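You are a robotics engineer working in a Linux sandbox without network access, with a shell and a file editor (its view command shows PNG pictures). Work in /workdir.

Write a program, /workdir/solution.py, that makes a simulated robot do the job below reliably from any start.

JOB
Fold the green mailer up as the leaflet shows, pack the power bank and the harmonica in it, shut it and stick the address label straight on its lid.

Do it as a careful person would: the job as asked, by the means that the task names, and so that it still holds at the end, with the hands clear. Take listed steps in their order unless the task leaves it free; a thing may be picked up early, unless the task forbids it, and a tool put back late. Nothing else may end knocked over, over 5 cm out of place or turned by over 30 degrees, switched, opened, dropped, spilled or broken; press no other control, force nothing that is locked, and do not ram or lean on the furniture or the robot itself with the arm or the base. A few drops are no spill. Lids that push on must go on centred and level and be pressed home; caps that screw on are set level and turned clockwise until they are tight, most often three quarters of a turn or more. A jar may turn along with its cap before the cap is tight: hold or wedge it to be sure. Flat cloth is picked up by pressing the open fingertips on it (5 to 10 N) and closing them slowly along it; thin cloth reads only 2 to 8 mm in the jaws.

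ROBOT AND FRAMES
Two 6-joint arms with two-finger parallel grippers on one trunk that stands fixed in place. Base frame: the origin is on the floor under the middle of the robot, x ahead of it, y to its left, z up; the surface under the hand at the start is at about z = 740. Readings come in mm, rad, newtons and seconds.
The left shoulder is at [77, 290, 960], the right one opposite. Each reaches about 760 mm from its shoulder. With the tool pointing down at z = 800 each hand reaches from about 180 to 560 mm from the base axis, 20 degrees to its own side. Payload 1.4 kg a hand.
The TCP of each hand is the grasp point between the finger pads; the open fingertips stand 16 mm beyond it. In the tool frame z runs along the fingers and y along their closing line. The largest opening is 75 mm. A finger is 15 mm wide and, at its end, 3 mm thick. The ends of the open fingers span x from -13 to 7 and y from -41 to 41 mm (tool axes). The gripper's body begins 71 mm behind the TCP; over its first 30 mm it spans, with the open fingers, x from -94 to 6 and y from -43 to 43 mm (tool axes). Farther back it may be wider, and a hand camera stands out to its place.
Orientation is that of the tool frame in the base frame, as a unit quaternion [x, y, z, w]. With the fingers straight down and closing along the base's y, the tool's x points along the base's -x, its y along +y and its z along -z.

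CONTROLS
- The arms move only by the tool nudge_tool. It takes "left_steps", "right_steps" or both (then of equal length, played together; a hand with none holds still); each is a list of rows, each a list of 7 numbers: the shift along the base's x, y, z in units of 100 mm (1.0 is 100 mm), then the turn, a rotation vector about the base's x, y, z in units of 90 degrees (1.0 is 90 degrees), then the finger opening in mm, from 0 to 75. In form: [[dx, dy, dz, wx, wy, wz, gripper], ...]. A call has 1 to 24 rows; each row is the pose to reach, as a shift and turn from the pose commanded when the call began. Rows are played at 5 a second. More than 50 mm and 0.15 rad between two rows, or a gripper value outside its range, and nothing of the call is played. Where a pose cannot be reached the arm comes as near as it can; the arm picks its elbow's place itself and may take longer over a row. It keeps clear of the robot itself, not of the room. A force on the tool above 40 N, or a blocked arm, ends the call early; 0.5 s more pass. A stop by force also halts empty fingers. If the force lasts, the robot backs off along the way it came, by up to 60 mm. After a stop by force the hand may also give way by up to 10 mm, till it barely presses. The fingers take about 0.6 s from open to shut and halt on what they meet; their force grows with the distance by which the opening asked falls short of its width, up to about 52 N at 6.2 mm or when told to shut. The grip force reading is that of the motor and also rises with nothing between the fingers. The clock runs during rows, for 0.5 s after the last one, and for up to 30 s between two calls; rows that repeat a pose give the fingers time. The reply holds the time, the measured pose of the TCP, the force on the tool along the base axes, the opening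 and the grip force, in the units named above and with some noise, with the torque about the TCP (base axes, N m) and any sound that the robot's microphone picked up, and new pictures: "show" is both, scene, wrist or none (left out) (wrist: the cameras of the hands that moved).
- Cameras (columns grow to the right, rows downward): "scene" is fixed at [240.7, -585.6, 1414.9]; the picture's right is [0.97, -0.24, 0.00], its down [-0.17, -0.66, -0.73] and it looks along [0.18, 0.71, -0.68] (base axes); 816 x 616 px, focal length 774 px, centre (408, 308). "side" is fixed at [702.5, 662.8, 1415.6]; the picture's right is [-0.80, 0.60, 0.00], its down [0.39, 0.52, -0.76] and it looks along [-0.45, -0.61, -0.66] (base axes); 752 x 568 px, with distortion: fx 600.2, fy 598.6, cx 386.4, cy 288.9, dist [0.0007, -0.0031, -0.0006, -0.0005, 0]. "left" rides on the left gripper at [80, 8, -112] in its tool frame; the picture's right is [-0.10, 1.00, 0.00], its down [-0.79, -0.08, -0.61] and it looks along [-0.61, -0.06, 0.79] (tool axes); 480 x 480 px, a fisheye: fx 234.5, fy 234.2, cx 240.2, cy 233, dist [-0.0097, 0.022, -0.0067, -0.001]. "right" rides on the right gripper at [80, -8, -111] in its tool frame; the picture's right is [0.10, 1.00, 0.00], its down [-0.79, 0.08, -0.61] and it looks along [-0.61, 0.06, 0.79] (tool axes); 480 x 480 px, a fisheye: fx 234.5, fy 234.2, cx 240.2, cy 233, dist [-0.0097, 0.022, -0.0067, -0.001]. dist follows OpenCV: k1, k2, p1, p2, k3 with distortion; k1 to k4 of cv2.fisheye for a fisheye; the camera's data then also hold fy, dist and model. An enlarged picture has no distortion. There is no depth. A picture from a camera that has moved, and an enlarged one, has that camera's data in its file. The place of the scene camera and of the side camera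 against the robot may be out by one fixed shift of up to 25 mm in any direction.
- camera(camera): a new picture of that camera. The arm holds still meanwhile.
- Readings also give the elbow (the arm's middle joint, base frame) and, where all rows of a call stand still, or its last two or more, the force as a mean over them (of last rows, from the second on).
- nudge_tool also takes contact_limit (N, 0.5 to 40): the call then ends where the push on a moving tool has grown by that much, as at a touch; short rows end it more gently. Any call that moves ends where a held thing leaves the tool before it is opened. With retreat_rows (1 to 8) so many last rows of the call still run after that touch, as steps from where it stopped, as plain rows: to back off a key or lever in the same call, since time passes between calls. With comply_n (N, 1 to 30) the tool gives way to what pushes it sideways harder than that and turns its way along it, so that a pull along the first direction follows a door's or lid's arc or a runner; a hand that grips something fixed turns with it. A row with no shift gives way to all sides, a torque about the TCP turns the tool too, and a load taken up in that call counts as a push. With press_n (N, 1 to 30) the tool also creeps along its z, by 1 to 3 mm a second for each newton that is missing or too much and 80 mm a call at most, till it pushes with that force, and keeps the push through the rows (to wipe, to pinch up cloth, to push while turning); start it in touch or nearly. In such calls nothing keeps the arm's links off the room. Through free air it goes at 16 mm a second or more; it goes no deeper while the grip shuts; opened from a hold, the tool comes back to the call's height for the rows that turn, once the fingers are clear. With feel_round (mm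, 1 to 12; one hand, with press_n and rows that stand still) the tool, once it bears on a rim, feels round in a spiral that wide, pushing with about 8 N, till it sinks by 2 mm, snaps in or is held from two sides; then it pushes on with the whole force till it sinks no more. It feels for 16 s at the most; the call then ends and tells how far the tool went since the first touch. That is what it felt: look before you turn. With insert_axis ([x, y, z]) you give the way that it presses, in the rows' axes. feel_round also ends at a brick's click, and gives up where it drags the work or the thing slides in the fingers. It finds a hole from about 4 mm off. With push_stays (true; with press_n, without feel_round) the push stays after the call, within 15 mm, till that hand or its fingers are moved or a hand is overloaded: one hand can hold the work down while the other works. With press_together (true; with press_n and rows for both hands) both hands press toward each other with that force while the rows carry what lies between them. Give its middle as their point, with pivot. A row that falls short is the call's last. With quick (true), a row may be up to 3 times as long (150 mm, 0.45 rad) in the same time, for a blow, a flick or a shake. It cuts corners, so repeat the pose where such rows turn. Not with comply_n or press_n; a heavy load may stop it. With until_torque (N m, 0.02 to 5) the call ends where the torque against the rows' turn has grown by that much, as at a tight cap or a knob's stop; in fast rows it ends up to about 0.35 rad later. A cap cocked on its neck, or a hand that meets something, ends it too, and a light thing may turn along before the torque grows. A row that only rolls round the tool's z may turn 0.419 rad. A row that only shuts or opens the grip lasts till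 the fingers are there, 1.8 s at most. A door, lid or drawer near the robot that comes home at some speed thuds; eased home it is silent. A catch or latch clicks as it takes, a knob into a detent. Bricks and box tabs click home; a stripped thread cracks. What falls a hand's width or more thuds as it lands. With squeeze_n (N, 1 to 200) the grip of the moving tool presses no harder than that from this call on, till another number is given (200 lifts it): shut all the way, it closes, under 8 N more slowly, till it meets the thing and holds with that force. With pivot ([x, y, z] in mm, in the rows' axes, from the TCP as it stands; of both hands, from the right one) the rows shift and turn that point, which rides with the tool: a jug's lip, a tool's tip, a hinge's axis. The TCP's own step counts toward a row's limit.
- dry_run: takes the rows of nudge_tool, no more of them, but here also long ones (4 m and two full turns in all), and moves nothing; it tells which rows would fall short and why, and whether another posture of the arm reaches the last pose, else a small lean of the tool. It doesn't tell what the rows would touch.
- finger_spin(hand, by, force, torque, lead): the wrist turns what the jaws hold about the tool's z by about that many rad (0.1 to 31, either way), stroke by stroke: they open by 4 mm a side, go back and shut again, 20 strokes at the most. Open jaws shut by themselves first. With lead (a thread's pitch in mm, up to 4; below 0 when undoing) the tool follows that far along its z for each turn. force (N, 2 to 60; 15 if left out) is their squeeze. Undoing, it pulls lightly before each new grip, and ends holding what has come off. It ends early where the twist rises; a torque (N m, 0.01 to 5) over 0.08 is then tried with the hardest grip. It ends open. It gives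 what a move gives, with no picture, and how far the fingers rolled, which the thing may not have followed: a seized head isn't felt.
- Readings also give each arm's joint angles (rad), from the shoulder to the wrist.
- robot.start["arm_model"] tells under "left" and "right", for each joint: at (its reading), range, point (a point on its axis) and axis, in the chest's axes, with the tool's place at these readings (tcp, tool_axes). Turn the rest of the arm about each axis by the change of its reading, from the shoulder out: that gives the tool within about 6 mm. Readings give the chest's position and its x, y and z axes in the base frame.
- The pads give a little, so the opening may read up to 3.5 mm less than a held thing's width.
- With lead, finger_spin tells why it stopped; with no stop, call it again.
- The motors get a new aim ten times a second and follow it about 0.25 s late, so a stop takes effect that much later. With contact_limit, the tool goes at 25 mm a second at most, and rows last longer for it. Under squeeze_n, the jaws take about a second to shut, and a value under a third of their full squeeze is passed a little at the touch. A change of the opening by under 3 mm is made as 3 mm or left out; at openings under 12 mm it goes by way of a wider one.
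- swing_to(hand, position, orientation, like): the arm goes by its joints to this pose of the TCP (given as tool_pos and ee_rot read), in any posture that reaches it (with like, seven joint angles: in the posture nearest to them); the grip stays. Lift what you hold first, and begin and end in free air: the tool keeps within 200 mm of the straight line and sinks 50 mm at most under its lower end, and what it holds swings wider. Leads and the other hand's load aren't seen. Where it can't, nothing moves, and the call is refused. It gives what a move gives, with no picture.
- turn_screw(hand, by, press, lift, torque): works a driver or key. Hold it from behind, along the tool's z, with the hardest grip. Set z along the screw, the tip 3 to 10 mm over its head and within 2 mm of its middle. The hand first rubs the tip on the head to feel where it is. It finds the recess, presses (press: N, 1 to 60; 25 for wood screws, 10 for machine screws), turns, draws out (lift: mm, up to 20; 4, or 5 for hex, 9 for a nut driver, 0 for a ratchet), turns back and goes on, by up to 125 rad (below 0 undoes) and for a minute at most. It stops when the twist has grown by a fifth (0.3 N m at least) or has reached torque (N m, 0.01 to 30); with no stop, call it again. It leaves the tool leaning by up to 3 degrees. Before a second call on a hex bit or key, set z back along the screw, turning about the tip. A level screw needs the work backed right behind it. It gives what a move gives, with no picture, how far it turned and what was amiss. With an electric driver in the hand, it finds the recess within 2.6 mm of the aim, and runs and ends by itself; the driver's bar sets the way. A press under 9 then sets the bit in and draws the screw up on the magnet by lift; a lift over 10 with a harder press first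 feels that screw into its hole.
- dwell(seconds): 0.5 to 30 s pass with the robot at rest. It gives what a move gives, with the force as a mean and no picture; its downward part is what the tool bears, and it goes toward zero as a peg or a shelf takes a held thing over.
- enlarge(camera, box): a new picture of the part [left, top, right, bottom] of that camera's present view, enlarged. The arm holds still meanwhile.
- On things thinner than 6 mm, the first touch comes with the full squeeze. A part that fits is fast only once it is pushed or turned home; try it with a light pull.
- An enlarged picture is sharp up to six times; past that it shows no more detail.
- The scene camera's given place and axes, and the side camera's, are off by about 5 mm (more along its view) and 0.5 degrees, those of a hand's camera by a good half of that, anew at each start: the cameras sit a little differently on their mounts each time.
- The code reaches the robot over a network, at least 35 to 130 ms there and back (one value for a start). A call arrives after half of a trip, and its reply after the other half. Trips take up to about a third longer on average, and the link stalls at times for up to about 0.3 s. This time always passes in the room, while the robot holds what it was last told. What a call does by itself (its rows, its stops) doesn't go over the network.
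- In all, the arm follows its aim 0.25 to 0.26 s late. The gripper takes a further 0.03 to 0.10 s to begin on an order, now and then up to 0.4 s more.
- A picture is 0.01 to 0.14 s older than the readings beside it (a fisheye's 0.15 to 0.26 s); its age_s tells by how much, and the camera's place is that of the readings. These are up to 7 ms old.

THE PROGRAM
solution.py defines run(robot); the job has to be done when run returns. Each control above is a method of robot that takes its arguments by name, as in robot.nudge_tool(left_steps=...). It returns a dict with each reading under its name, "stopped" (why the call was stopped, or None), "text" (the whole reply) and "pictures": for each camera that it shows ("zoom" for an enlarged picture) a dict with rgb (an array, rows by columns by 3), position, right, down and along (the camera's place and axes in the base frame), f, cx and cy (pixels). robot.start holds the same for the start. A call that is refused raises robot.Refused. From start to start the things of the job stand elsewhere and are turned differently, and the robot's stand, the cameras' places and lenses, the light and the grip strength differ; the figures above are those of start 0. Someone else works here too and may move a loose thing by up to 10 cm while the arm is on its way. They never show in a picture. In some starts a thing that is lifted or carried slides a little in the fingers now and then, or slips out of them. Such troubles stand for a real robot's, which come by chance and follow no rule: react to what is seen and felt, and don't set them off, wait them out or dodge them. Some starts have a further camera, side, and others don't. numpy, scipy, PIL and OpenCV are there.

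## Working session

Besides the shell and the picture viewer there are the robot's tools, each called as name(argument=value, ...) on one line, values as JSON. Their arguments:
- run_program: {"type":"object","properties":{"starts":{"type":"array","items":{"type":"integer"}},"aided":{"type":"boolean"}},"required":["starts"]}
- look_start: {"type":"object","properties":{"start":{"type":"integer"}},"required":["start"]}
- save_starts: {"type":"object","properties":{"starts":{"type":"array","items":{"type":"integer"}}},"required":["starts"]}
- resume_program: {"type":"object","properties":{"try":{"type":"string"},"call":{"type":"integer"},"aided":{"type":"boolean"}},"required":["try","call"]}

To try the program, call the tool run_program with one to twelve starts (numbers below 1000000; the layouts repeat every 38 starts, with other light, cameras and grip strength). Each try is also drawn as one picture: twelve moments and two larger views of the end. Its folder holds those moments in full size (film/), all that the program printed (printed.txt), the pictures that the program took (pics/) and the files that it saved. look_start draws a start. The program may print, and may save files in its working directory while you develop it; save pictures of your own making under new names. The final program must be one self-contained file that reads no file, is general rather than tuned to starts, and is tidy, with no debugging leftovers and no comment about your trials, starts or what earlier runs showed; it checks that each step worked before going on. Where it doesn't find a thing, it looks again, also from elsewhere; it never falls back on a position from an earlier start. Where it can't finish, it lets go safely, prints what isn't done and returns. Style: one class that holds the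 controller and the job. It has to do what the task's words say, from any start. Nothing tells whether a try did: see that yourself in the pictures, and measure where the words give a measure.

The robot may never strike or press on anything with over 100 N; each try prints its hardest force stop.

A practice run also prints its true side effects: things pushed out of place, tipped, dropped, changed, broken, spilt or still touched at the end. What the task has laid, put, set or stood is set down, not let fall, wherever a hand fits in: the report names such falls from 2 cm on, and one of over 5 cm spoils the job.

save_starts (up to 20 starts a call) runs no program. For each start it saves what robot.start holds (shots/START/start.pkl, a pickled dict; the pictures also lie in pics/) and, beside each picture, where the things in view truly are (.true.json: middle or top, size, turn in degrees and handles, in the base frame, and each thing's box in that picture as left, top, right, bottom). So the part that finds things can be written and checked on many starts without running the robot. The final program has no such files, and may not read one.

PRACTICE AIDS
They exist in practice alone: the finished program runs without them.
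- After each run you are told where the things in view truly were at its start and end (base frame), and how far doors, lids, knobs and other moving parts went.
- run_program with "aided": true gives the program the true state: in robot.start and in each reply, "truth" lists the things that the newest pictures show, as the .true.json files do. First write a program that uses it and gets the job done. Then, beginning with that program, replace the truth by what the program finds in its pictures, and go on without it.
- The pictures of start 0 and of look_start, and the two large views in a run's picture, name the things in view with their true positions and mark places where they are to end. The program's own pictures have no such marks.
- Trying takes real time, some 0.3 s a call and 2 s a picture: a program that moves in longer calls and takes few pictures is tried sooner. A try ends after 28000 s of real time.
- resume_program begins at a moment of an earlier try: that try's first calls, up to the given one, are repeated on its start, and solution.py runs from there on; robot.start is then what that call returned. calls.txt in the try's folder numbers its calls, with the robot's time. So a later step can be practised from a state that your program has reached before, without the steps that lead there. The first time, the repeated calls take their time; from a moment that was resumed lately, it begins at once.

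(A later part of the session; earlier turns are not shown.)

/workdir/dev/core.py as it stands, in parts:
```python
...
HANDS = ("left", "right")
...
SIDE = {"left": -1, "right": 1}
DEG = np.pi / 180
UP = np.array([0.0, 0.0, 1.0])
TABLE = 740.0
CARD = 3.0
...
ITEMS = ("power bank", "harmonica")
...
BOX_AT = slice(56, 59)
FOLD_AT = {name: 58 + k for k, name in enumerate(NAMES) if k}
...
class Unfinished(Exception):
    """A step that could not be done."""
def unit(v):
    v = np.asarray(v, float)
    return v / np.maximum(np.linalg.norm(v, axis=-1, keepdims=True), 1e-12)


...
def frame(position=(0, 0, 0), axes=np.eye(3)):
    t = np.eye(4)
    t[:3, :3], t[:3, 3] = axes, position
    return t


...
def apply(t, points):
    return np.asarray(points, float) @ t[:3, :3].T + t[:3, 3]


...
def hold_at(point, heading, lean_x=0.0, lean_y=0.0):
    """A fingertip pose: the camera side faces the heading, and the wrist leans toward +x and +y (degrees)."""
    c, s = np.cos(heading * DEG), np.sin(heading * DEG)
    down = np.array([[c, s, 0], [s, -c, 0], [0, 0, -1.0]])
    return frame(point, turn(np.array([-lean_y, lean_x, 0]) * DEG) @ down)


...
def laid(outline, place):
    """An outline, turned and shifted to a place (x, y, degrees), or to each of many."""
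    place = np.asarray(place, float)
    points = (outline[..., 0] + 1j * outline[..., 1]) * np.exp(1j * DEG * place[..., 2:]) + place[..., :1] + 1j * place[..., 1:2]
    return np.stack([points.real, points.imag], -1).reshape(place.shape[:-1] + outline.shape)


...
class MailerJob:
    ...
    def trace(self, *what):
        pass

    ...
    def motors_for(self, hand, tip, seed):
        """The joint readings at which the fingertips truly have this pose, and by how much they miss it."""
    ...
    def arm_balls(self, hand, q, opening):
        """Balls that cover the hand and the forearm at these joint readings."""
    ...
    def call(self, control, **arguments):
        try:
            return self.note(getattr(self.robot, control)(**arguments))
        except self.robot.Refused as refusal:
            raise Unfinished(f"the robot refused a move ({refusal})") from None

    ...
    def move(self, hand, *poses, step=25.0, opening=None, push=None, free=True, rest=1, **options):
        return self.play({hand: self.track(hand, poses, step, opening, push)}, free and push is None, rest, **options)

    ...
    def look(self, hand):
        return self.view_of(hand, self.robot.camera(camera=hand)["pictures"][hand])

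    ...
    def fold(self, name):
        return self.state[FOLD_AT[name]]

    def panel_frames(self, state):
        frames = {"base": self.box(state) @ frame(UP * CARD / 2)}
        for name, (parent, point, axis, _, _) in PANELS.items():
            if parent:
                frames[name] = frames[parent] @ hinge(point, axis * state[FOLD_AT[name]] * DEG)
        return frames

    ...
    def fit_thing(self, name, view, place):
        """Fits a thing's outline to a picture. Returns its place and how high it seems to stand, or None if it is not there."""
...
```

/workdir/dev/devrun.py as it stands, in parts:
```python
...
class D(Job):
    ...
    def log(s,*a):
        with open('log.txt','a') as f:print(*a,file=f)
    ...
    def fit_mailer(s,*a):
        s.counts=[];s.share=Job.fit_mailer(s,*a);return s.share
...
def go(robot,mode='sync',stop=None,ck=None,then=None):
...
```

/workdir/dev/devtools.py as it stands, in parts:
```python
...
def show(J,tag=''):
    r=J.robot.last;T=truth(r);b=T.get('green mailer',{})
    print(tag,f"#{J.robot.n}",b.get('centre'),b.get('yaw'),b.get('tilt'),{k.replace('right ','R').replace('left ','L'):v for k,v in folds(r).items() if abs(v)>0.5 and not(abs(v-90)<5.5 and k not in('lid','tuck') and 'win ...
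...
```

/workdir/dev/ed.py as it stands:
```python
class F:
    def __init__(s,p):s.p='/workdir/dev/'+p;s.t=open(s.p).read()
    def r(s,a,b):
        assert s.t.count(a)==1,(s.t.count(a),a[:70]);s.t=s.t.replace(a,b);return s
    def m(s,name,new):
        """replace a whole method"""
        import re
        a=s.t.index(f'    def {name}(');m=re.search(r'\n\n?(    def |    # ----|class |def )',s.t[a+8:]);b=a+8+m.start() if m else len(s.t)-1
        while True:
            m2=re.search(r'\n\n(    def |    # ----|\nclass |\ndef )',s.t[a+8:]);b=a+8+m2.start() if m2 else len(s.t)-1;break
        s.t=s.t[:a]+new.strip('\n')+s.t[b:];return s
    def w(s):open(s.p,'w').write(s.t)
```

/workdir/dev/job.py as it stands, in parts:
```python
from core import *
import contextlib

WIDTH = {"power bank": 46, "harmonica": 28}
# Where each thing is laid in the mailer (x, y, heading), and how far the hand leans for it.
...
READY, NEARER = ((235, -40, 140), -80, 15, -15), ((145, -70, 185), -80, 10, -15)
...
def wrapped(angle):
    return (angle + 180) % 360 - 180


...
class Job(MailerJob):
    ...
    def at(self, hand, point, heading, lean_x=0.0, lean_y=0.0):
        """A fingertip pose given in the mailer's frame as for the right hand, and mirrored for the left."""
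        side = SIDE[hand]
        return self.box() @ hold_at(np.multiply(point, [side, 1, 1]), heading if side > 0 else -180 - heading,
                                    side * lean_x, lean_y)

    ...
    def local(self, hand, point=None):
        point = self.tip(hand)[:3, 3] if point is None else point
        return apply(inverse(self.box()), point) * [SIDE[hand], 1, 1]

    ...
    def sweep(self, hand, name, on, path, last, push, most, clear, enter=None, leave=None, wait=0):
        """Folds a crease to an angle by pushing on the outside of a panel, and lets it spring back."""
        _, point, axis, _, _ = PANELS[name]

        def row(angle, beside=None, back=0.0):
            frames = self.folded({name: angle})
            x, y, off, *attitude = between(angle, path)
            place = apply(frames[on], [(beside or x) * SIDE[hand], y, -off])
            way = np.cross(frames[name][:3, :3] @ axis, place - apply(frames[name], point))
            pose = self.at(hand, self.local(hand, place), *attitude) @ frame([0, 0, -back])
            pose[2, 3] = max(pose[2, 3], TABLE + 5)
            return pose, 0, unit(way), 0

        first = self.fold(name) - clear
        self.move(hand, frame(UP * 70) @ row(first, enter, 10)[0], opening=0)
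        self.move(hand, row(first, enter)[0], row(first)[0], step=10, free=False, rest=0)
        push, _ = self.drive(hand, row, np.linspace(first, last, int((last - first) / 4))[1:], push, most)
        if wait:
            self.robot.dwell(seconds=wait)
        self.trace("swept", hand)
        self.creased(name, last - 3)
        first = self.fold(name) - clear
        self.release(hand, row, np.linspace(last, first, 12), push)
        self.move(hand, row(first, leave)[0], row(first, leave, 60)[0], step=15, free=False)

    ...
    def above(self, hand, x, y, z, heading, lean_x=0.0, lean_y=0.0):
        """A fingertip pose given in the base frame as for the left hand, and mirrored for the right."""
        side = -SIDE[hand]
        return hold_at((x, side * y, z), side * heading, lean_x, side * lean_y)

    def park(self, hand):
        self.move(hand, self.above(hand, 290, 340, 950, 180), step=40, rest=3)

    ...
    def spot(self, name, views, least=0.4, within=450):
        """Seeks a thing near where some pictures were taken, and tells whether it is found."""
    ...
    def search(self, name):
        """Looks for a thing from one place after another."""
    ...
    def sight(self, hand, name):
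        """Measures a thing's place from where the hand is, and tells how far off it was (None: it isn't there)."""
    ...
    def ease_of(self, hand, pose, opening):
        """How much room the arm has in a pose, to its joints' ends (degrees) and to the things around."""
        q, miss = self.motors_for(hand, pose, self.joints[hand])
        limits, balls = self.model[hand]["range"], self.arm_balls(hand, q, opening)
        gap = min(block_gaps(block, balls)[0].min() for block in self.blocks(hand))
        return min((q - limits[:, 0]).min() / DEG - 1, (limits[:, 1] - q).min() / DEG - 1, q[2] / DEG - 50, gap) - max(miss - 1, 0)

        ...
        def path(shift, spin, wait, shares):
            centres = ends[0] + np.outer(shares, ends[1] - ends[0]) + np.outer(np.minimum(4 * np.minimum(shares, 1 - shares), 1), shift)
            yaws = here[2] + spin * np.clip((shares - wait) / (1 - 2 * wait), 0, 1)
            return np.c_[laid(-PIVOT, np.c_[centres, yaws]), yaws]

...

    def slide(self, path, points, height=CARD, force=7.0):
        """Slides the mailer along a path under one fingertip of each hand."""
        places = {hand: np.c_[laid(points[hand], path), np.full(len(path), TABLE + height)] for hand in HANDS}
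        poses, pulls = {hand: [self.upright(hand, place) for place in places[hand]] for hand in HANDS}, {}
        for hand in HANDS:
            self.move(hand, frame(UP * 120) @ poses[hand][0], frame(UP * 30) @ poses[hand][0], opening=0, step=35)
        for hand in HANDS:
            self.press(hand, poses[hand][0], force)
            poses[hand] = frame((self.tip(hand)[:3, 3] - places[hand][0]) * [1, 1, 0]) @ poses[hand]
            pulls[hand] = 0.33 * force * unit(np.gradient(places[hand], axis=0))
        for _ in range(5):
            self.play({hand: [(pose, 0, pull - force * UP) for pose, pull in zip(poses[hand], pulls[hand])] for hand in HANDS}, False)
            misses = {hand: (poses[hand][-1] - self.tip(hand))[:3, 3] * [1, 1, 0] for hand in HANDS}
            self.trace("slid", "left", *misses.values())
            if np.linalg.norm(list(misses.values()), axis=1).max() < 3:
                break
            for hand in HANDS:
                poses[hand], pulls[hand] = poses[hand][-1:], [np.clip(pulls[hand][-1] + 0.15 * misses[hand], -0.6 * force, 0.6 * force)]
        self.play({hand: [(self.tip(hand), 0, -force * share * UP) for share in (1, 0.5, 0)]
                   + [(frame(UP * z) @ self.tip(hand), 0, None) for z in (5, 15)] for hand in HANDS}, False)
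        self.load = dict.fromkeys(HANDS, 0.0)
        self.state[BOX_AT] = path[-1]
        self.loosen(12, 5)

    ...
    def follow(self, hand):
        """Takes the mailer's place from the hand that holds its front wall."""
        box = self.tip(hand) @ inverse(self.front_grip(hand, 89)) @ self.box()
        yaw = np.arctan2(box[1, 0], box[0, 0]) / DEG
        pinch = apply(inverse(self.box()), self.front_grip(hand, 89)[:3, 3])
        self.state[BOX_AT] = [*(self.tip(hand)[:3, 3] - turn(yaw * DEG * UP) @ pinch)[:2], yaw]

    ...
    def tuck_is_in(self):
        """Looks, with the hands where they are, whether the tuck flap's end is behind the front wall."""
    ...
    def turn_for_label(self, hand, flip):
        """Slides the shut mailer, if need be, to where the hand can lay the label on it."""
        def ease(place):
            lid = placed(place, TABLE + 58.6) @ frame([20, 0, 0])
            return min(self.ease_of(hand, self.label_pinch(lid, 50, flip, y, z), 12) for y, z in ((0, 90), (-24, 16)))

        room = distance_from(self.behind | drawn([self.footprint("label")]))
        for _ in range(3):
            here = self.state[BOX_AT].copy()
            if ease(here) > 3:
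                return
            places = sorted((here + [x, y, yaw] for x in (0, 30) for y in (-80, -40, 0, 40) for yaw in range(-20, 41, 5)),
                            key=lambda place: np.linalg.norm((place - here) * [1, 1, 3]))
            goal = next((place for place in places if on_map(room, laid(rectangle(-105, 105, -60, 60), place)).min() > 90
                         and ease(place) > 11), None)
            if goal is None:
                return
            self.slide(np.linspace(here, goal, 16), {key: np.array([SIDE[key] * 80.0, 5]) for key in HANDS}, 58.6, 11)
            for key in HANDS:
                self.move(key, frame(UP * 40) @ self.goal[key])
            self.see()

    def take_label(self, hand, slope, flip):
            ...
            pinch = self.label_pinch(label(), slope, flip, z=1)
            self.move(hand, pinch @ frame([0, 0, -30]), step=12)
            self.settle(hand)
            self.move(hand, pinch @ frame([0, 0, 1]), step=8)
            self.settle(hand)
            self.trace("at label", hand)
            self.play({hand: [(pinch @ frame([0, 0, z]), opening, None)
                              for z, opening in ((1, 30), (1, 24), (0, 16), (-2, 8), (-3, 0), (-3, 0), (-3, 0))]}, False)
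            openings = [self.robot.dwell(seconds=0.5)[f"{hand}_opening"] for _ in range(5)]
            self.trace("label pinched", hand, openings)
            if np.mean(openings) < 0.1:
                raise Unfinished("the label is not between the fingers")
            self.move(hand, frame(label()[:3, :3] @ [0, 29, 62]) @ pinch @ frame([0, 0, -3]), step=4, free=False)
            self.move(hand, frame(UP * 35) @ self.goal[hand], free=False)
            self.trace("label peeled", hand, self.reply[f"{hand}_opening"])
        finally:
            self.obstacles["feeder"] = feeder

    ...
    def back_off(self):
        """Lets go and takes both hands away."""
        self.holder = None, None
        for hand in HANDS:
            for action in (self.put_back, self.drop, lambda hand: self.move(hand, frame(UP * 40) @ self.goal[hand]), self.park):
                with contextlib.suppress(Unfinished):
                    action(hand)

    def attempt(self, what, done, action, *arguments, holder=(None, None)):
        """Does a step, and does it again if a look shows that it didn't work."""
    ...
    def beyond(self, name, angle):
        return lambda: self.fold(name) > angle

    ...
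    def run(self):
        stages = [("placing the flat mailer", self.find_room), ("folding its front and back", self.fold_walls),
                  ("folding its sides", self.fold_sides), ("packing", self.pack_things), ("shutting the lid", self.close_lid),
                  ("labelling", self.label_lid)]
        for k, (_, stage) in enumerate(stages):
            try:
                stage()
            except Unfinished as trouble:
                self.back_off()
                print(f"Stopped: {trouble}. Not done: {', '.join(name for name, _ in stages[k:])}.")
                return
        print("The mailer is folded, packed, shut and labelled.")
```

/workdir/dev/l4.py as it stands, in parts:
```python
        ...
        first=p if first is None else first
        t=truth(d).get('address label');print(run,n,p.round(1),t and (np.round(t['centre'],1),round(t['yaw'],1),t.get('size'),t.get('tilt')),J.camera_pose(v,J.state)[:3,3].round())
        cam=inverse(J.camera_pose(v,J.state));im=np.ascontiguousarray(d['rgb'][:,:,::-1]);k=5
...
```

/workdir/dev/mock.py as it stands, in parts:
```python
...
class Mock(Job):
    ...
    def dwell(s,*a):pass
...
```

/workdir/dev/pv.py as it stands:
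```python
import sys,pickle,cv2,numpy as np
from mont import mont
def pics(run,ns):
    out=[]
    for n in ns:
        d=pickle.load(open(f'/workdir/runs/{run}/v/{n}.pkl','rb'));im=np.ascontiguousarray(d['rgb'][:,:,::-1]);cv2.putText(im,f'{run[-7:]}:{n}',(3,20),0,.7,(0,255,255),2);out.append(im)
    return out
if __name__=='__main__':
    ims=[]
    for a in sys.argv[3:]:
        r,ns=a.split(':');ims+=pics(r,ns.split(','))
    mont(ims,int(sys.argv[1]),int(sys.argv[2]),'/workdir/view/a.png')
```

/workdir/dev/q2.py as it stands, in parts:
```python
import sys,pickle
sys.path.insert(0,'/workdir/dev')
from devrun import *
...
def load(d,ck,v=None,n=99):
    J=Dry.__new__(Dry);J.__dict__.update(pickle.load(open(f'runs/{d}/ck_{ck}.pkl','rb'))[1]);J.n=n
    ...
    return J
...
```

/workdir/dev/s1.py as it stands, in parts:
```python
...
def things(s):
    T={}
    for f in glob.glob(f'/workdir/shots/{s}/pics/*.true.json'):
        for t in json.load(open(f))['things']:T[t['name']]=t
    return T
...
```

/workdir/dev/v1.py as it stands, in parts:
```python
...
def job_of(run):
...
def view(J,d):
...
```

```bash
cd /workdir/dev; export OMP_NUM_THREADS=1 OPENBLAS_NUM_THREADS=1; cat > /tmp/e2.py <<'E'
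import sys;sys.path.insert(0,'/workdir/dev')
from ed import F
j=F('job.py')
j.r('import contextlib\n','import contextlib\nTUNE = {}\n')
j.r('''            openings = [self.robot.dwell(seconds=0.5)[f"{hand}_opening"] for _ in range(5)]
            self.trace("label pinched", hand, openings)
            if np.mean(openings) < 0.1:
''','''            openings = [self.call("dwell", seconds=0.5)[f"{hand}_opening"] for _ in range(5)]
            self.trace("label pinched", hand, openings)
            if np.mean(openings) < 0.1:
                self.move(hand, self.goal[hand], opening=38, rest=2, free=False)
                self.move(hand, pinch @ frame([0, 0, -60]), step=10)
''')
j.r('self.robot.dwell(seconds=wait)\n        self.trace("swept"','self.call("dwell", seconds=wait)\n        self.trace("swept"')
j.m('upright','''
    def upright(self, hand, point, outward=0.0):
        """The pose in which a hand most easily points down at a place."""
        out = np.subtract(point[:2], self.model[hand]["point"][0, :2])
        lean = -unit(out) * np.interp(np.linalg.norm(out), [340, 620], [0, 30])
        lean += [np.interp(point[0], [235, 330], [24, 0]), -SIDE[hand] * outward]
        return hold_at(point, 180 + 0.5 * np.arctan2(out[1], out[0]) / DEG, *lean)
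''')
j.r('def slide(self, path, points, height=CARD, force=7.0):','def slide(self, path, points, height=CARD, force=7.0, outward=0.0):')
j.r('[self.upright(hand, place) for place in places[hand]]','[self.upright(hand, place, outward) for place in places[hand]]')
j.r('for key in HANDS}, 58.6, 11)','for key in HANDS}, 58.6, 11, 18)')
j.r('''            except Unfinished as trouble:
                self.back_off()''','''            except (Unfinished, ValueError) as trouble:
                self.back_off()''')
j.w()
E
python /tmp/e2.py; grep -n "robot.dwell" job.py core.py; grep -n "label grip" -A12 ../runs/067_start130/log.txt | cut -c1-170 | head -24;  grep -n "label grip" -A9 ../runs/072_start156/log.txt | cut -c1-170; cat q2.py | head -30
```

```text
job.py:634:        self.robot.dwell(seconds=5)
372:#701 t1265 label grip 50 1
373-#703 t1271 NOTE ['right hand out of reach, approached as far as the arm can: row 8 (row 8: the arm would meet the other arm; short by 13.0 mm and 0.']
374-#713 t1284 NOTE ['right hand out of reach, approached as far as the arm can: row 6 (row 6: the arm would meet the other arm; short by 19.0 mm and 0.']
375-#714 slid [ 0.6 -1.7 -0.0] [53.9  8.6  0.0] err [ 1.7 -0.6  1.6] {Lwing:96,Rwing:92,lid:92} box(-8, 6, 1, 0)
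376-#715 slid [ 1.1 -1.7 -0.0] [53.0  8.8  0.0] err [ 1.7 -1.0  1.3] {Lwing:96,Rwing:92,lid:92} box(-8, 6, 1, 0)
377-#716 slid [ 1.1 -1.5 -0.0] [52.8  8.1  0.0] err [ 1.5 -1.1  1.3] {Lwing:96,Rwing:92,lid:92} box(-8, 6, 1, 0)
378-#717 slid [ 0.9 -1.5 -0.0] [52.6  7.6  0.0] err [ 1.5 -0.9  1.3] {Lwing:96,Rwing:92,lid:92} box(-8, 6, 1, 0)
379-#718 slid [ 0.9 -1.4 -0.0] [52.6  7.0  0.0] err [ 1.4 -0.9  1.3] {Lwing:96,Rwing:92,lid:92} box(-8, 6, 1, 0)
380-#731 see [396.4   9.6 -89.7] moved [-30.3   0.7 -20.1] {lid:90,tuck:90,Rwing:91,Lwing:95} 0.87 [118, 93, 108, 99] ERR [-6.6 -7.4 -1.2] TRUE{'left top': 93}
381-#733 t1321 NOTE ['right hand out of reach, approached as far as the arm can: row 7 (row 7: the arm would meet the other arm; short by 20.0 mm and 0.']
382-#743 slid [-8.4  7.3 -0.0] [4.2 8.7 0.0] err [-7.3  8.4  1.8] {Lwing:95,Rwing:92,lid:92} box(-3, 38, 15, 0)
383-#744 slid [-6.7  8.2 -0.0] [4.8 8.2 0.0] err [-8.3  6.6  1.4] {Rwing:92,Lwing:95,lid:92} box(-3, 38, 15, 0)
384-#745 slid [-5.9  6.7 -0.0] [4.5 7.6 0.0] err [-6.7  5.9  1.1] {Lwing:95,Rwing:92,lid:92} box(-3, 38, 15, 0)
380:#716 t1280 label grip 38 1
381-#718 t1287 NOTE right hand out of reach, approached as far as the arm can: row 8 (row 8: the arm would meet the other arm; short by 28.0 mm and 0.
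382-#728 slid [-8.5  6.6 -0.0] [-2.4  6.0 -0.0] err [-7.1  8.1  1.1] {Rwing:95,Lwing:93,lid:92} box(7, 39, 17, 0)
383-#729 slid [-7.1  7.7 -0.0] [-1.3  5.5 -0.0] err [-8.1  6.7  0.8] {Rwing:95,Lwing:93,lid:92} box(7, 39, 17, 0)
384-#730 slid [-5.3  6.1 -0.0] [-1.5  4.4 -0.0] err [-6.4  5.0  0.4] {Rwing:95,Lwing:93,lid:92} box(7, 39, 17, 0)
385-#731 slid [-5.0  5.8 -0.0] [-1.8  3.9 -0.0] err [-6.1  4.7  0.3] {Rwing:95,Lwing:93,lid:92} box(7, 39, 17, 0)
386-#732 slid [-4.9  5.2 -0.0] [-0.9  3.8 -0.0] err [-5.4  4.5  0.2] {Rwing:95,Lwing:93,lid:92} box(7, 39, 17, 0)
387-#739 see [419.5   1.4 -69.9] moved [ 4.1 -3.3 -3.2] {lid:86,tuck:91,Rwing:98,Lwing:97} 0.91 [125, 70] ERR [-5.5  1.4  0.0] TRUE{'lid': 92}
388-#741 t1321 label 0.79 [1.6 1.6 1.6 1.6 2.0 2.2 2.1 2.1] 0.04
389-  sight label 12.3 [-4.6 -1.9 -0.1]
import sys,pickle
sys.path.insert(0,'/workdir/dev')
from devrun import *
class Dry(Job):
    """replays the planning of a step from a checkpoint; arms follow their aims exactly"""
    def tip(s,h):return s.goal[h]
    def settle(s,*a):pass
    def learn_lag(s,h):pass
    def send(s,rows,o):
        for h in rows[0]:
            A=np.array([r[h][0] for r in rows])/DEG;lim=s.model[h]['range']/DEG
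            s.aim[h],s.way[h],s.grip[h]=rows[-1][h]
            q=s.motors_for(h,s.last[h],s.aim[h])[0];s.joints[h]=q
            a,b=s.chain(h,s.aim[h])[0],s.chain(h,q)[0]
            print(h[0],len(rows),'at',np.round(s.local(h,s.last[h][:3,3])),'q',np.round(q/DEG),'jump',np.round(abs(np.diff(A,axis=0)).max(initial=0),1),'off',round(np.linalg.norm(a[:3,3]-b[:3,3])),round(angle_between(a,b)/DEG),'gap',[round(block_gaps(k,s.arm_balls(h,q,0))[0].min()) for k in s.blocks(h)])
        s.n-=1
        if s.n==0:raise SystemExit
        return True
    def play(s,t,*a,**k):
        s.last={h:t[h][-1][0] for h in t};return Job.play(s,t,*a,**k)
def load(d,ck,v=None,n=99):
    J=Dry.__new__(Dry);J.__dict__.update(pickle.load(open(f'runs/{d}/ck_{ck}.pkl','rb'))[1]);J.n=n
    if v:J.state=pickle.load(open(f'runs/{d}/v/{v}.pkl','rb'))['state']
    return J
if __name__=='__main__':
    np.set_printoptions(suppress=True,linewidth=150)
    J=load('066_start86',472);print(J.state[BOX_AT],J.obstacles.keys());J.seat('right')
    J=load('066_start81',459);print(J.state[BOX_AT]);J.seat('right')
    J=load('066_start86',294,309,3);J.ready('left');J.n=3;J.crease_ear('left','back')
```

```bash
cd /workdir; export OMP_NUM_THREADS=1 OPENBLAS_NUM_THREADS=1; sed -i 's/self.robot.dwell(seconds=5)/self.call("dwell", seconds=5)/' dev/job.py; cat > /tmp/g1.py <<'E'
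import sys;sys.path.insert(0,'/workdir/dev')
from q2 import *
for d,ck in (('072_start156',716),('072_start177',727),('067_start130',701)):
    J=load(d,ck);here=J.state[BOX_AT].copy()
    for out in (0,12,18,24):
        r=[]
        for place in (here,here+[30,0,20],here+[0,-40,35]):
            for z in (0,120):
                B={};e=[]
                for h in HANDS:
                    p=frame(UP*z)@J.upright(h,np.r_[laid(np.array([SIDE[h]*80.,5]),place),TABLE+58.6],out)
                    B[h]=J.arm_balls(h,J.motors_for(h,p,J.joints[h])[0],0);e.append(J.ease_of(h,p,0))
                a,b=B.values();r.append((round((np.linalg.norm(a[:,None,:3]-b[:,:3],axis=2)-a[:,None,3]-b[:,3]).min()),round(min(e))))
        print(d,out,r)
E
python /tmp/g1.py; cd dev; timeout 500 python m2.py 4 | tail -3
```

```text
072_start156 0 [(24, 37), (24, 17), (32, 26), (32, 6), (23, 32), (23, 12)]
072_start156 12 [(71, 47), (71, 28), (76, 37), (76, 19), (58, 40), (58, 23)]
072_start156 18 [(91, 51), (91, 33), (95, 41), (95, 24), (77, 44), (77, 28)]
072_start156 24 [(112, 54), (112, 38), (116, 44), (116, 29), (97, 47), (97, 32)]
072_start177 0 [(23, 40), (23, 17), (32, 30), (32, 9), (24, 35), (24, 16)]
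072_start177 12 [(70, 49), (70, 27), (76, 40), (76, 22), (60, 43), (60, 26)]
072_start177 18 [(91, 54), (91, 32), (96, 44), (96, 28), (79, 47), (79, 31)]
072_start177 24 [(112, 57), (112, 36), (117, 48), (117, 33), (99, 50), (99, 35)]
067_start130 0 [(28, 37), (28, 18), (36, 27), (36, 6), (27, 32), (27, 12)]
067_start130 12 [(74, 47), (74, 29), (80, 37), (80, 19), (63, 41), (63, 23)]
067_start130 18 [(94, 51), (94, 34), (100, 41), (100, 25), (83, 44), (83, 28)]
067_start130 24 [(116, 55), (116, 38), (120, 45), (120, 30), (102, 48), (102, 32)]
  hold:89 offset -17 ('l',[45,32,3])
  crease_front:632 leaned -5 ('r',[62.0,-119.0,27.0])
  crease_front:632 r:platform -3 [62,-119,37]Traceback (most recent call last):
  File "/workdir/dev/core.py", line 445, in call
    return self.note(getattr(self.robot, control)(**arguments))
           ~~~~~~~~~^^^^^^^^^^^^^^^^^^^^^^^^^^^^^^^^^^^^^^^^^^^
  File "/workdir/dev/core.py", line 450, in note
    if "left_tool_pos" in reply:
       ^^^^^^^^^^^^^^^^^^^^^^^^
TypeError: argument of type 'NoneType' is not iterable

During handling of the above exception, another exception occurred:

Traceback (most recent call last):
  File "/workdir/dev/m2.py", line 24, in <module>
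    J.robot=R();J.run()
                ~~~~~^^
  File "/workdir/dev/job.py", line 1251, in run
    stage()
    ~~~~~^^
  File "/workdir/dev/job.py", line 1191, in fold_walls
    self.attempt("crease the front wall", self.beyond("front", 76), self.crease_front, "right", holder=("left", "base"))
    ~~~~~~~~~~~~^^^^^^^^^^^^^^^^^^^^^^^^^^^^^^^^^^^^^^^^^^^^^^^^^^^^^^^^^^^^^^^^^^^^^^^^^^^^^^^^^^^^^^^^^^^^^^^^^^^^^^^^
  File "/workdir/dev/job.py", line 1173, in attempt
    action(*arguments)
    ~~~~~~^^^^^^^^^^^^
  File "/workdir/dev/job.py", line 634, in crease_front
    self.call("dwell", seconds=5)
    ~~~~~~~~~^^^^^^^^^^^^^^^^^^^^
  File "/workdir/dev/core.py", line 446, in call
    except self.robot.Refused as refusal:
           ^^^^^^^^^^^^^^^^^^
AttributeError: 'R' object has no attribute 'Refused'
```

```bash
cd /workdir/dev; export OMP_NUM_THREADS=1 OPENBLAS_NUM_THREADS=1; sed -i 's/58.6, 11, 18)/58.6, 11, 16)/' job.py; cat m2.py; cat > /tmp/g2.py <<'E'
import sys;sys.path.insert(0,'/workdir/dev')
from v1 import *
import re
# items seen inside the box from the READY looks; and the moved harmonica
for run in ('072_start171','072_start158','072_start163','072_start185'):
    R='/workdir/runs/'+run;L=open(R+'/log.txt').read();n=int(re.search(r'#(\d+) t\d+ STEP fold the left wing',L)[1])
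    ck=pickle.load(open(f'{R}/ck_{n}.pkl','rb'))[1];J=job_of(R)
    for k in('table','behind','obstacles','table_colour','state'):setattr(J,k,ck[k])
    ns=sorted(int(f[:-4]) for f in os.listdir(R+'/v') if int(f[:-4])<=n)[-2:]
    for m in ns:
        d=pickle.load(open(f'{R}/v/{m}.pkl','rb'));v=view(J,d)
        for name in ITEMS:
            J.places=dict(ck['places']);out=[];J.trace=lambda *a:out.append(a[2:]);J.spot(name,[v]);print(run,d['hand'],name,round(out[0][0],2),(out[0][1]-ck['places'][name]).round())
R='/workdir/runs/072_start171';J=job_of(R);ck=pickle.load(open(f'{R}/ck_'+str(min(int(f[3:-4]) for f in os.listdir(R) if f.startswith('ck_')))+'.pkl','rb'))[1]
for k in('table','behind','obstacles'):setattr(J,k,ck[k])
for m in (42,45,47):
    d=pickle.load(open(f'{R}/v/{m}.pkl','rb'));J.state=d['state'];J.table_colour=d['colour'];J.places=dict(d['places']);v=view(J,d);J.trace=lambda *a:print('  ',a[0],*[np.round(x,2) for x in a[2:]]);J.look=lambda h:v
    print(m,J.sight('left','harmonica') if m==42 else J.spot('harmonica',[v]))
E
python /tmp/g2.py
```

```text
# whole flow in the mock, on a real survey
from s2 import *
import sys,inspect,mock
class M(Job):
    play=mock.Mock.play;folded=mock.Mock.folded;at=mock.Mock.at;tip=mock.Mock.tip
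    def settle(s,*a):pass
    def see(s):[s.ready(h) for h in HANDS if h!=s.holder[0]]
    def lift(s,*a):Job.lift(s,*a);return a[5]
    def take(s,*a):Job.take(s,*a);return True
    def holds(s,*a):return True
    def look(s,h):return 0
    def find_blank(s,v):return True
    def absorb(s,*a):return 99
    def sight(s,*a):return 0
    def follow(s,h):pass
    def evidence(s,*a):return np.ones(GRID.shape[:2])
    def trace(s,t,h,*a):
        s.clicks=2
        if t in('STEP','TROUBLE'):print(t,*a) if t!='STEP' else 0;pass
s=int(sys.argv[1]);J=load(f'/workdir/runs/062_start{s}/ck_survey.pkl');V=J.views;J.__dict__.update({k:v for k,v in dict(most=dict.fromkeys(NAMES,0.0),load=dict.fromkeys(HANDS,0.0),rise=0.0,places={},holder=(None,None),carried={},boxed=False,home=None,seen=J.state.copy(),latched=dict.fromkeys(HANDS,0),labelled=False).items()});J.obstacles={};J.views=[v for v in V if v["fitted"]];J.chart(V)
J.__class__=M;J.reply={"left_opening":3,"right_opening":3,"left_grip_force":0,"right_grip_force":0,"t":0};J.seen={};J.poses={};J.survey=lambda:0
class R:
    def dwell(s,**k):pass
J.robot=R();J.run()
072_start171 left power bank 0.18 [145.0 110.0 270.0]
072_start171 left harmonica 0.59 [-5.0  4.0 -3.0]
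072_start171 right power bank 0.18 [ 145.0 -206.0  282.0]
072_start171 right harmonica 0.53 [-17.0  24.0  -3.0]
072_start158 left power bank 0.17 [177.0  98.0 258.0]
072_start158 left harmonica 0.63 [-7.0  2.0 -2.0]
072_start158 right power bank 0.18 [ 145.0 -210.0  294.0]
072_start158 right harmonica 0.43 [-23.0  34.0 -32.0]
072_start163 left power bank 0.24 [  -1.0  -14.0 -180.0]
072_start163 left harmonica 0.63 [-12.0   9.0  -2.0]
072_start163 right power bank 0.36 [  -1.0   10.0 -180.0]
072_start163 right harmonica 0.44 [ 148.0 -395.0  -20.0]
072_start185 left power bank 0.18 [152.0 103.0 270.0]
072_start185 left harmonica 0.62 [-7.0 -1.0 -3.0]
072_start185 right power bank 0.18 [ 136.0 -201.0  270.0]
072_start185 right harmonica 0.4 [-23.0  35.0 -33.0]
   harmonica 0.37 [632.0 176.0  12.0]
42 None
   harmonica 0.25 [640.0 168.0 168.0]
45 False
   harmonica 0.21 [644.0 180.0  30.0]
47 False
```

```bash
cd /workdir/dev; export OMP_NUM_THREADS=1 OPENBLAS_NUM_THREADS=1; python - <<'E'
import json,glob,numpy as np
from core import *
R=[]
for d in sorted(glob.glob('/workdir/shots/*')):
    T={}
    for f in glob.glob(d+'/pics/*.true.json'):
        j=json.load(open(f));j=j if isinstance(j,list) else j.get('things',j.get('truth'))
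        T.update({t['name']:t for t in j})
    if not all(k in T for k in('address label',*ITEMS)):continue
    L=T['address label'];P=[laid(np.subtract(T[k]['centre'][:2],L['centre'][:2]),(0,0,-L['yaw'])) for k in ITEMS]
    R.append(min(max(abs(p[0])-60,-20-p[1],p[1]-100) for p in P))
print(len(R),np.sort(R)[:10].round())
E
cat > /tmp/e3.py <<'E'
import sys;sys.path.insert(0,'/workdir/dev')
from ed import F
j=F('job.py')
j.m('search','''
    def search(self, name):
        """Looks for a thing from one place after another, and in the end makes do with the best that all pictures show."""
        views = []
        for hand in HANDS[::-1] if name == "label" else HANDS:
            aside = max(270 - SIDE[hand] * self.state[57], 240)
            poses = [self.upright(hand, self.above(hand, x, aside + y, 930, 0)[:3, 3])
                     for x, y in ((340, 0), (470, 30), (490, 130), (400, 190), (280, 170), (200, 280))]
            for pose in [self.at(hand, *READY)] * self.boxed + poses:
                if self.ease_of(hand, pose, 75) > 0:
                    self.move(hand, pose, opening=75, rest=2)
                    views.append(self.look(hand))
                    if self.spot(name, views[-1:]):
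                        return
            self.park(hand)
        if not self.spot(name, views, 0.24):
            raise Unfinished(f"the {name} is not in sight")
''')
j.m('sight','''
    def sight(self, hand, name):
        """Measures a thing's place from where the hand is, and tells how far off it was (None: it isn't there)."""
        view, before = self.look(hand), self.places[name]
        found = self.fit_thing(name, view, before)
        if not found and self.spot(name, [view], 0.28, 300):
            rough, self.places[name] = self.places[name], before
            moved = name in ITEMS and np.linalg.norm((rough - before)[:2]) > 30
            found = self.fit_thing(name, view, rough) or moved and (rough, 0.0)
        if not found:
            return None
        self.places[name], self.rise = found
        return np.linalg.norm([*(found[0] - before)[:2], wrapped(2 * (found[0][2] - before[2])) / 2])
''')
j.r('''            self.move(hand, frame(UP * 110) @ pose)
            if off is None:
''','''            self.move(hand, frame(UP * 110) @ pose, rest=2)
            if off is None and self.sight(hand, name) is None:
''')
j.r('10 if other in ITEMS else 25','10 if other in ITEMS else 70')
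j.w()
m=F('m2.py');m.r("    def dwell(s,**k):pass","    def dwell(s,**k):return {'left_opening':.3,'right_opening':.3}").r("    def follow(s,h):pass","    def follow(s,h):pass\n    def tuck_is_in(s):return True").w()
E
python /tmp/e3.py; for s in 4 13; do timeout 280 python m2.py $s 2>&1| grep -v "^  " | tail -3 & done; wait
```

```text
57 [340. 380. 380. 395. 396. 399. 399. 416. 416. 419.]
The mailer is folded, packed, shut and labelled.
The mailer is folded, packed, shut and labelled.
```

```bash
cd /workdir; cat > solution.py <<'E'
import sys
sys.path.insert(0,'/workdir/dev')
import devrun,job
def run(robot):
    job.TUNE['light']=7
    devrun.go(robot,'see',ck='/workdir/runs/072_start162/ck_647.pkl',then=lambda J:J.attempt("shut the lid", J.beyond("lid", 85), J.shut, "right"))
E
```

```text
(no output)
```

resume_program(try="072_start162", call=647, aided=true)

```text
start 162: the program ran to its end; ended at 1350 s after 123 calls; force stops 0; side effects: none; picture: runs/073_start162/film.png
truly, at the start (base frame, mm): green mailer middle [313.0, 17.0, 741.0], turned -108.0 degrees; power bank middle [501.0, 257.0, 749.0], turned 74.0 degrees; green mailer inside top [317.0, 16.0, 743.0], turned -108.0 degrees; harmonica middle [327.0, 340.0, 749.0], turned -142.0 degrees; address label middle [415.0, -309.0, 815.0], turned -53.0 degrees; green mailer right outer wall middle [271.0, -109.0, 741.0], turned to -0.0 degrees (shut 90.0, open 0.0); green mailer right wall top middle [261.0, -139.0, 741.0], turned to 0.0 degrees (shut 90.0, open 0.0); green mailer right front ear middle [191.0, -75.0, 741.0], turned to -0.0 degrees (shut 90.0, open 0.0); green mailer right inner wall middle [251.0, -170.0, 741.0], turned to 0.0 degrees (shut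 90.0, open 0.0); green mailer right back ear middle [355.0, -130.0, 741.0], turned to 0.0 degrees (shut 90.0, open 0.0); green mailer front wall middle [230.0, 45.0, 741.0], turned to 0.0 degrees (shut 90.0, open 0.0); green mailer back wall middle [397.0, -11.0, 741.0], turned to -0.0 degrees (shut 90.0, open 0.0); green mailer right lid wing middle [444.0, -146.0, 741.0], turned to 0.0 degrees (shut 90.0, open 0.0); green mailer lid middle [479.0, -38.0, 741.0], turned to -0.0 degrees (shut 90.0, open 0.0); green mailer left outer wall middle [355.0, 143.0, 741.0], turned to -0.0 degrees (shut 90.0, open 0.0); green mailer left front ear middle [270.0, 164.0, 741.0], turned to -0.0 degrees (shut 90.0, open 0.0)
truly, at the end (base frame, mm): green mailer middle [379.0, 102.0, 741.0], turned -80.0 degrees; power bank middle [367.0, 150.0, 752.0], turned 8.0 degrees; green mailer inside top [383.0, 102.0, 743.0], turned -80.0 degrees; harmonica middle [383.0, 71.0, 752.0], turned 145.0 degrees; address label middle [415.0, -309.0, 815.0], turned -53.0 degrees; green mailer left lid wing middle [360.0, 190.0, 815.0], turned to 93.8 degrees (shut 90.0, open 0.0); green mailer left wall top middle [361.0, 200.0, 799.0], turned to 93.6 degrees (shut 90.0, open 0.0); green mailer right lid wing middle [393.0, 12.0, 815.0], turned to 93.5 degrees (shut 90.0, open 0.0); green mailer right wall top middle [397.0, 3.0, 800.0], turned to 89.9 degrees (shut 90.0, open 0.0); green mailer left front ear middle [329.0, 194.0, 769.0], turned to 89.5 degrees (shut 90.0, open 0.0); green mailer left outer wall middle [361.0, 203.0, 771.0], turned to 89.5 degrees (shut 90.0, open 0.0); green mailer right front ear middle [365.0, -3.0, 769.0], turned to 89.5 degrees (shut 90.0, open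 0.0); green mailer right outer wall middle [398.0, 0.0, 771.0], turned to 89.5 degrees (shut 90.0, open 0.0); green mailer right inner wall middle [397.0, 7.0, 771.0], turned to 89.4 degrees (shut 90.0, open 0.0); green mailer left back ear middle [393.0, 206.0, 769.0], turned to 89.5 degrees (shut 90.0, open 0.0); label feeder middle [448.0, -284.0, 777.0], turned -53.0 degrees
truly, parts that move: green mailer right outer wall turns from 90 (shut) to 0 (open) degrees: -0 at the start, -0.4 to 90.4 on the way, 89.5 at the end; green mailer right wall top turns from 90 (shut) to 0 (open) degrees: 0 at the start, 0 to 99.6 on the way, 89.9 at the end; green mailer right front ear turns from 90 (shut) to 0 (open) degrees: -0 at the start, -61.6 to 163 on the way, 89.5 at the end; green mailer right inner wall turns from 90 (shut) to 0 (open) degrees: 0 at the start, 0 to 108.9 on the way, 89.4 at the end; green mailer right back ear turns from 90 (shut) to 0 (open) degrees: 0 at the start, -41.3 to 169.5 on the way, 89.5 at the end; green mailer front wall turns from 90 (shut) to 0 (open) degrees: 0 at the start, 0 to 155.9 on the way, 90.6 at the end; green mailer back wall turns from 90 (shut) to 0 (open) degrees: -0 at the start, -0 to 151.9 on the way, 91.3 at the end; green mailer right lid wing turns from 90 (shut) to 0 (open) degrees: 0 at the start, -5.2 to 171.9 on the way, 93.5 at the end
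 J.shut, "right"))
                                                                                   ~~~~~~~~~^^^^^^^^^^^^^^^^^^^^^^^^^^^^^^^^^^^^^^^^^^^^^^^^^^^^^^
  File "/workdir/dev/job.py", line 1184, in attempt
    raise Unfinished(f"could not {what}")
core.Unfinished: could not shut the lid
```

```bash
cd /workdir; cut -c1-190 runs/073_start162/log.txt | grep -v "^  File\|^    [a-z~]" | head -80; ls runs/073_start162/v
```

```text
#647 t1144 STEP shut the lid
     40.65 -1.64 1.0 err [ 0.9 -1.1 -2.1] {tuck:76,lid:42,Rwing:94,Lwing:94} box(-2, 15, 0, 0)
     50.0 0.63 0.7 err [0.7 0.5 1.0] {tuck:76,lid:50,Rwing:94,Lwing:94} box(-2, 15, 0, 0)
#654 lid drawn err [0.7 0.5 1.0] {tuck:76,lid:50,Rwing:94,Lwing:94} box(-2, 15, 0, 0)
#660 lid held err [ 2.1 -5.8 -5.5] {tuck:66,lid:64,Lwing:94,Rwing:94} box(-3, 10, 0, 0)
     85.32 0.65 0.7 err [ 3.8 -3.8 -3.0] {tuck:66,lid:66,Lwing:94,Rwing:94} box(-3, 10, 0, 0)
     102.0 8.42 0.82 err [  4.1 -13.2  -7.3] {tuck:66,lid:73,Lwing:94,Rwing:94} box(-3, 10, 0, 0)
     102.0 7.9 2.34 err [  4.6 -12.8  -7.6] {tuck:66,lid:73,Lwing:94,Rwing:94} box(-3, 10, 0, 0)
     102.0 7.52 3.76 err [  5.1 -12.3  -7.5] {tuck:66,lid:73,Lwing:94,Rwing:94} box(-3, 10, 0, 0)
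     102.0 7.3 5.11 err [  5.4 -12.2  -7.7] {tuck:66,lid:73,Lwing:94,Rwing:94} box(-3, 10, 0, 0)
     102.0 6.71 6.43 err [  6.1 -11.6  -7.9] {tuck:68,lid:73,Lwing:94,Rwing:94} box(-3, 10, 0, 0)
#667 lid held err [ 3.6 -0.3 -5.1] {tuck:69,lid:71,Lwing:94,Rwing:94} box(-1, 21, 6, 0)
     116.0 -5.8 7.0 err [16.0  4.2 -7.5] {lid:75,tuck:69,Lwing:94,Rwing:94} box(-1, 30, 11, 0)
#668 tuck in err [16.0  4.2 -7.5] {lid:75,tuck:69,Lwing:94,Rwing:94} box(-1, 30, 11, 0)
#670 t1172 tuck seen 0.89 75.79 113.5 [ -0.0 -42.1  36.8] [7.6 4.0 9.8]
#671 both 59 err [13.3 26.7  5.0] {lid:85,tuck:59,Lwing:94,Rwing:94} box(-1, 17, 13, 0)
#671 both 59 err [  7.5 -16.9 -10.8] {lid:85,tuck:59,Lwing:94,Rwing:94} box(-1, 17, 13, 0)
#672 both 67 err [11.1 31.5 12.2] {lid:85,tuck:56,Lwing:94,Rwing:94} box(-1, 17, 13, 0)
#672 both 67 err [  7.0 -16.5  -9.5] {lid:85,tuck:56,Lwing:94,Rwing:94} box(-1, 17, 13, 0)
#673 held err [  7.7 -14.9  -8.0] {lid:85,tuck:56,Lwing:94,Rwing:94} box(-1, 17, 13, 0)
#674 tuck left err [-1.5  6.8  4.7] {lid:85,Lwing:94,tuck:56} box(-1, 17, 13, 0)
     80 -7.84 3 err [13.6 -6.5 -7.8] {lid:86,tuck:50,Lwing:94,Rwing:94} box(-1, 17, 13, 0)
     92 9.75 1.59 err [13.0 -4.8  9.7] {lid:87,tuck:39,Lwing:94,Rwing:94} box(-2, 17, 13, 0)
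     92 9.19 3.34 err [12.8 -5.6  9.2] {lid:87,tuck:35,Lwing:94,Rwing:94} box(-2, 17, 13, 0)
     92 8.15 5.0 err [12.8 -6.3  8.1] {lid:87,tuck:33,Lwing:94,Rwing:94} box(-2, 17, 13, 0)
     92 7.65 6.46 err [12.8 -6.7  7.7] {lid:87,tuck:32,Lwing:94,Rwing:94} box(-2, 17, 13, 0)
     92 7.17 7.84 err [12.8 -7.4  7.2] {lid:87,tuck:30,Lwing:94,Rwing:94} box(-2, 17, 13, 0)
#680 lid down err [12.8 -7.4  7.2] {lid:87,tuck:30,Lwing:94,Rwing:94} box(-2, 17, 13, 0)
#682 lid down err [12.6 -7.3  6.8] {tuck:27,lid:87,Rwing:94,Lwing:94} box(-2, 17, 13, 0)
#684 lid free err [0.4 2.0 1.0] {Lwing:94,Rwing:94,lid:52} box(0, 18, 13, 0)
#694 see [394.3  91.3 -76.2] moved [ 4.3 -2.4 13.4] {lid:55,tuck:49,Rwing:92,Lwing:92} 0.90 [65, 86, 85, 51] ERR [-13.7  -2.7   0.4] 
#694 t1219 STEP shut the lid
     50.87 -3.39 1.0 err [ 2.5 -3.1 -4.2] {tuck:56,lid:54,Rwing:94,Lwing:94} box(1, 14, -1, 0)
     50.0 -2.13 0.39 err [ 1.4 -1.8 -2.6] {tuck:56,lid:54,Rwing:94,Lwing:94} box(1, 14, -1, 0)
#701 lid drawn err [ 1.4 -1.8 -2.6] {tuck:56,lid:54,Rwing:94,Lwing:94} box(1, 14, -1, 0)
#708 lid held err [  3.1 -10.3  -6.9] {lid:70,tuck:56,Lwing:94,Rwing:94} box(0, 8, -1, 0)
     76.0 -1.51 0.39 err [ 2.7 -2.3 -3.6] {lid:72,tuck:56,Lwing:94,Rwing:94} box(0, 6, -1, 0)
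     102.0 -0.08 0.12 err [-0.0  0.9  1.5] {lid:72,tuck:56,Lwing:94,Rwing:94} box(1, 6, -1, 0)
#711 lid held err [  2.1 -13.4  -7.1] {lid:72,tuck:56,Lwing:94,Rwing:94} box(1, 6, -1, 0)
     116.0 -0.85 0.12 err [-1.8  1.4  2.2] {lid:72,tuck:56,Lwing:94,Rwing:94} box(1, 6, -1, 0)
#712 tuck in err [-1.8  1.4  2.2] {lid:72,tuck:56,Lwing:94,Rwing:94} box(1, 6, -1, 0)
#714 t1246 tuck seen 0.91 80.39 56.07 [ -0.0 -84.8  60.1] [-19.1  -3.8  -1.2]
#714 t1246 TROUBLE the tuck flap does not clear the front wall
#734 see [378.9  92.7 -78.7] moved [-15.4   1.3  -2.5] {lid:55,tuck:53,Rwing:91,Lwing:92} 0.92 [91, 53, 88, 49] ERR [-14.1  -2.3  -0.1] 
#734 t1286 STEP shut the lid
     51.28 -1.12 1.0 err [ 0.9 -1.6 -1.7] {tuck:59,lid:54,Rwing:94,Lwing:94} box(0, 14, 0, 0)
     50.0 -0.81 0.8 err [ 0.6 -0.5 -1.0] {tuck:59,lid:54,Rwing:94,Lwing:94} box(0, 14, 0, 0)
#738 lid drawn err [ 0.6 -0.5 -1.0] {tuck:59,lid:54,Rwing:94,Lwing:94} box(0, 14, 0, 0)
#744 lid held err [  4.3 -12.6 -10.2] {lid:77,tuck:59,Lwing:94,Rwing:94} box(-2, 9, 1, 0)
     78.69 -1.94 0.8 err [ 2.8 -1.2 -3.5] {lid:77,tuck:59,Lwing:94,Rwing:94} box(-2, 9, 1, 0)
     102.0 -0.38 0.45 err [-1.2  1.9  2.7] {lid:77,tuck:59,Lwing:94,Rwing:94} box(-2, 9, 1, 0)
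#747 lid held err [  4.3 -11.9  -9.2] {lid:77,tuck:59,Lwing:94,Rwing:94} box(-2, 9, 1, 0)
     116.0 -2.98 0.45 err [-2.4  4.3  4.7] {lid:76,tuck:59,Lwing:94,Rwing:94} box(-2, 9, 1, 0)
#748 tuck in err [-2.4  4.3  4.7] {lid:76,tuck:59,Lwing:94,Rwing:94} box(-2, 9, 1, 0)
#750 t1309 tuck seen 0.9 85.22 58.62 [  0.0 -82.6  45.7] [-17.5  -1.7   0.2]
#750 t1309 TROUBLE the tuck flap does not clear the front wall
#770 see [365.3  99.5 -79.6] moved [-13.7   6.8  -0.9] {lid:55,tuck:57,Rwing:91,Lwing:92} 0.93 [85, 53, 73, 42] ERR [-13.7  -2.5   0.1] 
Traceback (most recent call last):
core.Unfinished: could not shut the lid

END 770 1350.2
669.pkl
670.pkl
687.pkl
688.pkl
691.pkl
692.pkl
713.pkl
714.pkl
727.pkl
728.pkl
731.pkl
732.pkl
749.pkl
750.pkl
763.pkl
764.pkl
767.pkl
768.pkl
```

```bash
cd /workdir; python - <<'E'
import sys;sys.path.insert(0,'/workdir/dev')
from ed import F
j=F('job.py')
j.m('tuck_is_in','''
    def tuck_is_in(self):
        """Looks, with the hands where they are, whether the tuck flap's end hangs behind the front wall."""
        self.state[[FOLD_AT["lid"], FOLD_AT["tuck"]]] = 57, 114
        expected = self.state.copy()
        share = self.fit_mailer([self.look(hand) for hand in HANDS], self.seen, False)
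        _, y, z = self.local("right", apply(self.panel_frames(self.state)["tuck"], [0, 286, 0]))
        self.trace("tuck seen", None, share, self.fold("lid"), self.fold("tuck"), y, z, (self.state - expected)[BOX_AT])
        self.state = expected
        return share < 0.5 or y > -54 and z > 50
''')
j.w()
E
cat > solution.py <<'E'
import sys
sys.path.insert(0,'/workdir/dev')
import devrun,job
def run(robot):
    devrun.go(robot,'see',ck='/workdir/runs/072_start162/ck_647.pkl',then=lambda J:J.attempt("shut the lid", J.beyond("lid", 85), J.shut, "right"))
E
cd dev; python pv.py 2 480 073_start162:669,670
```

```text
(no output)
```

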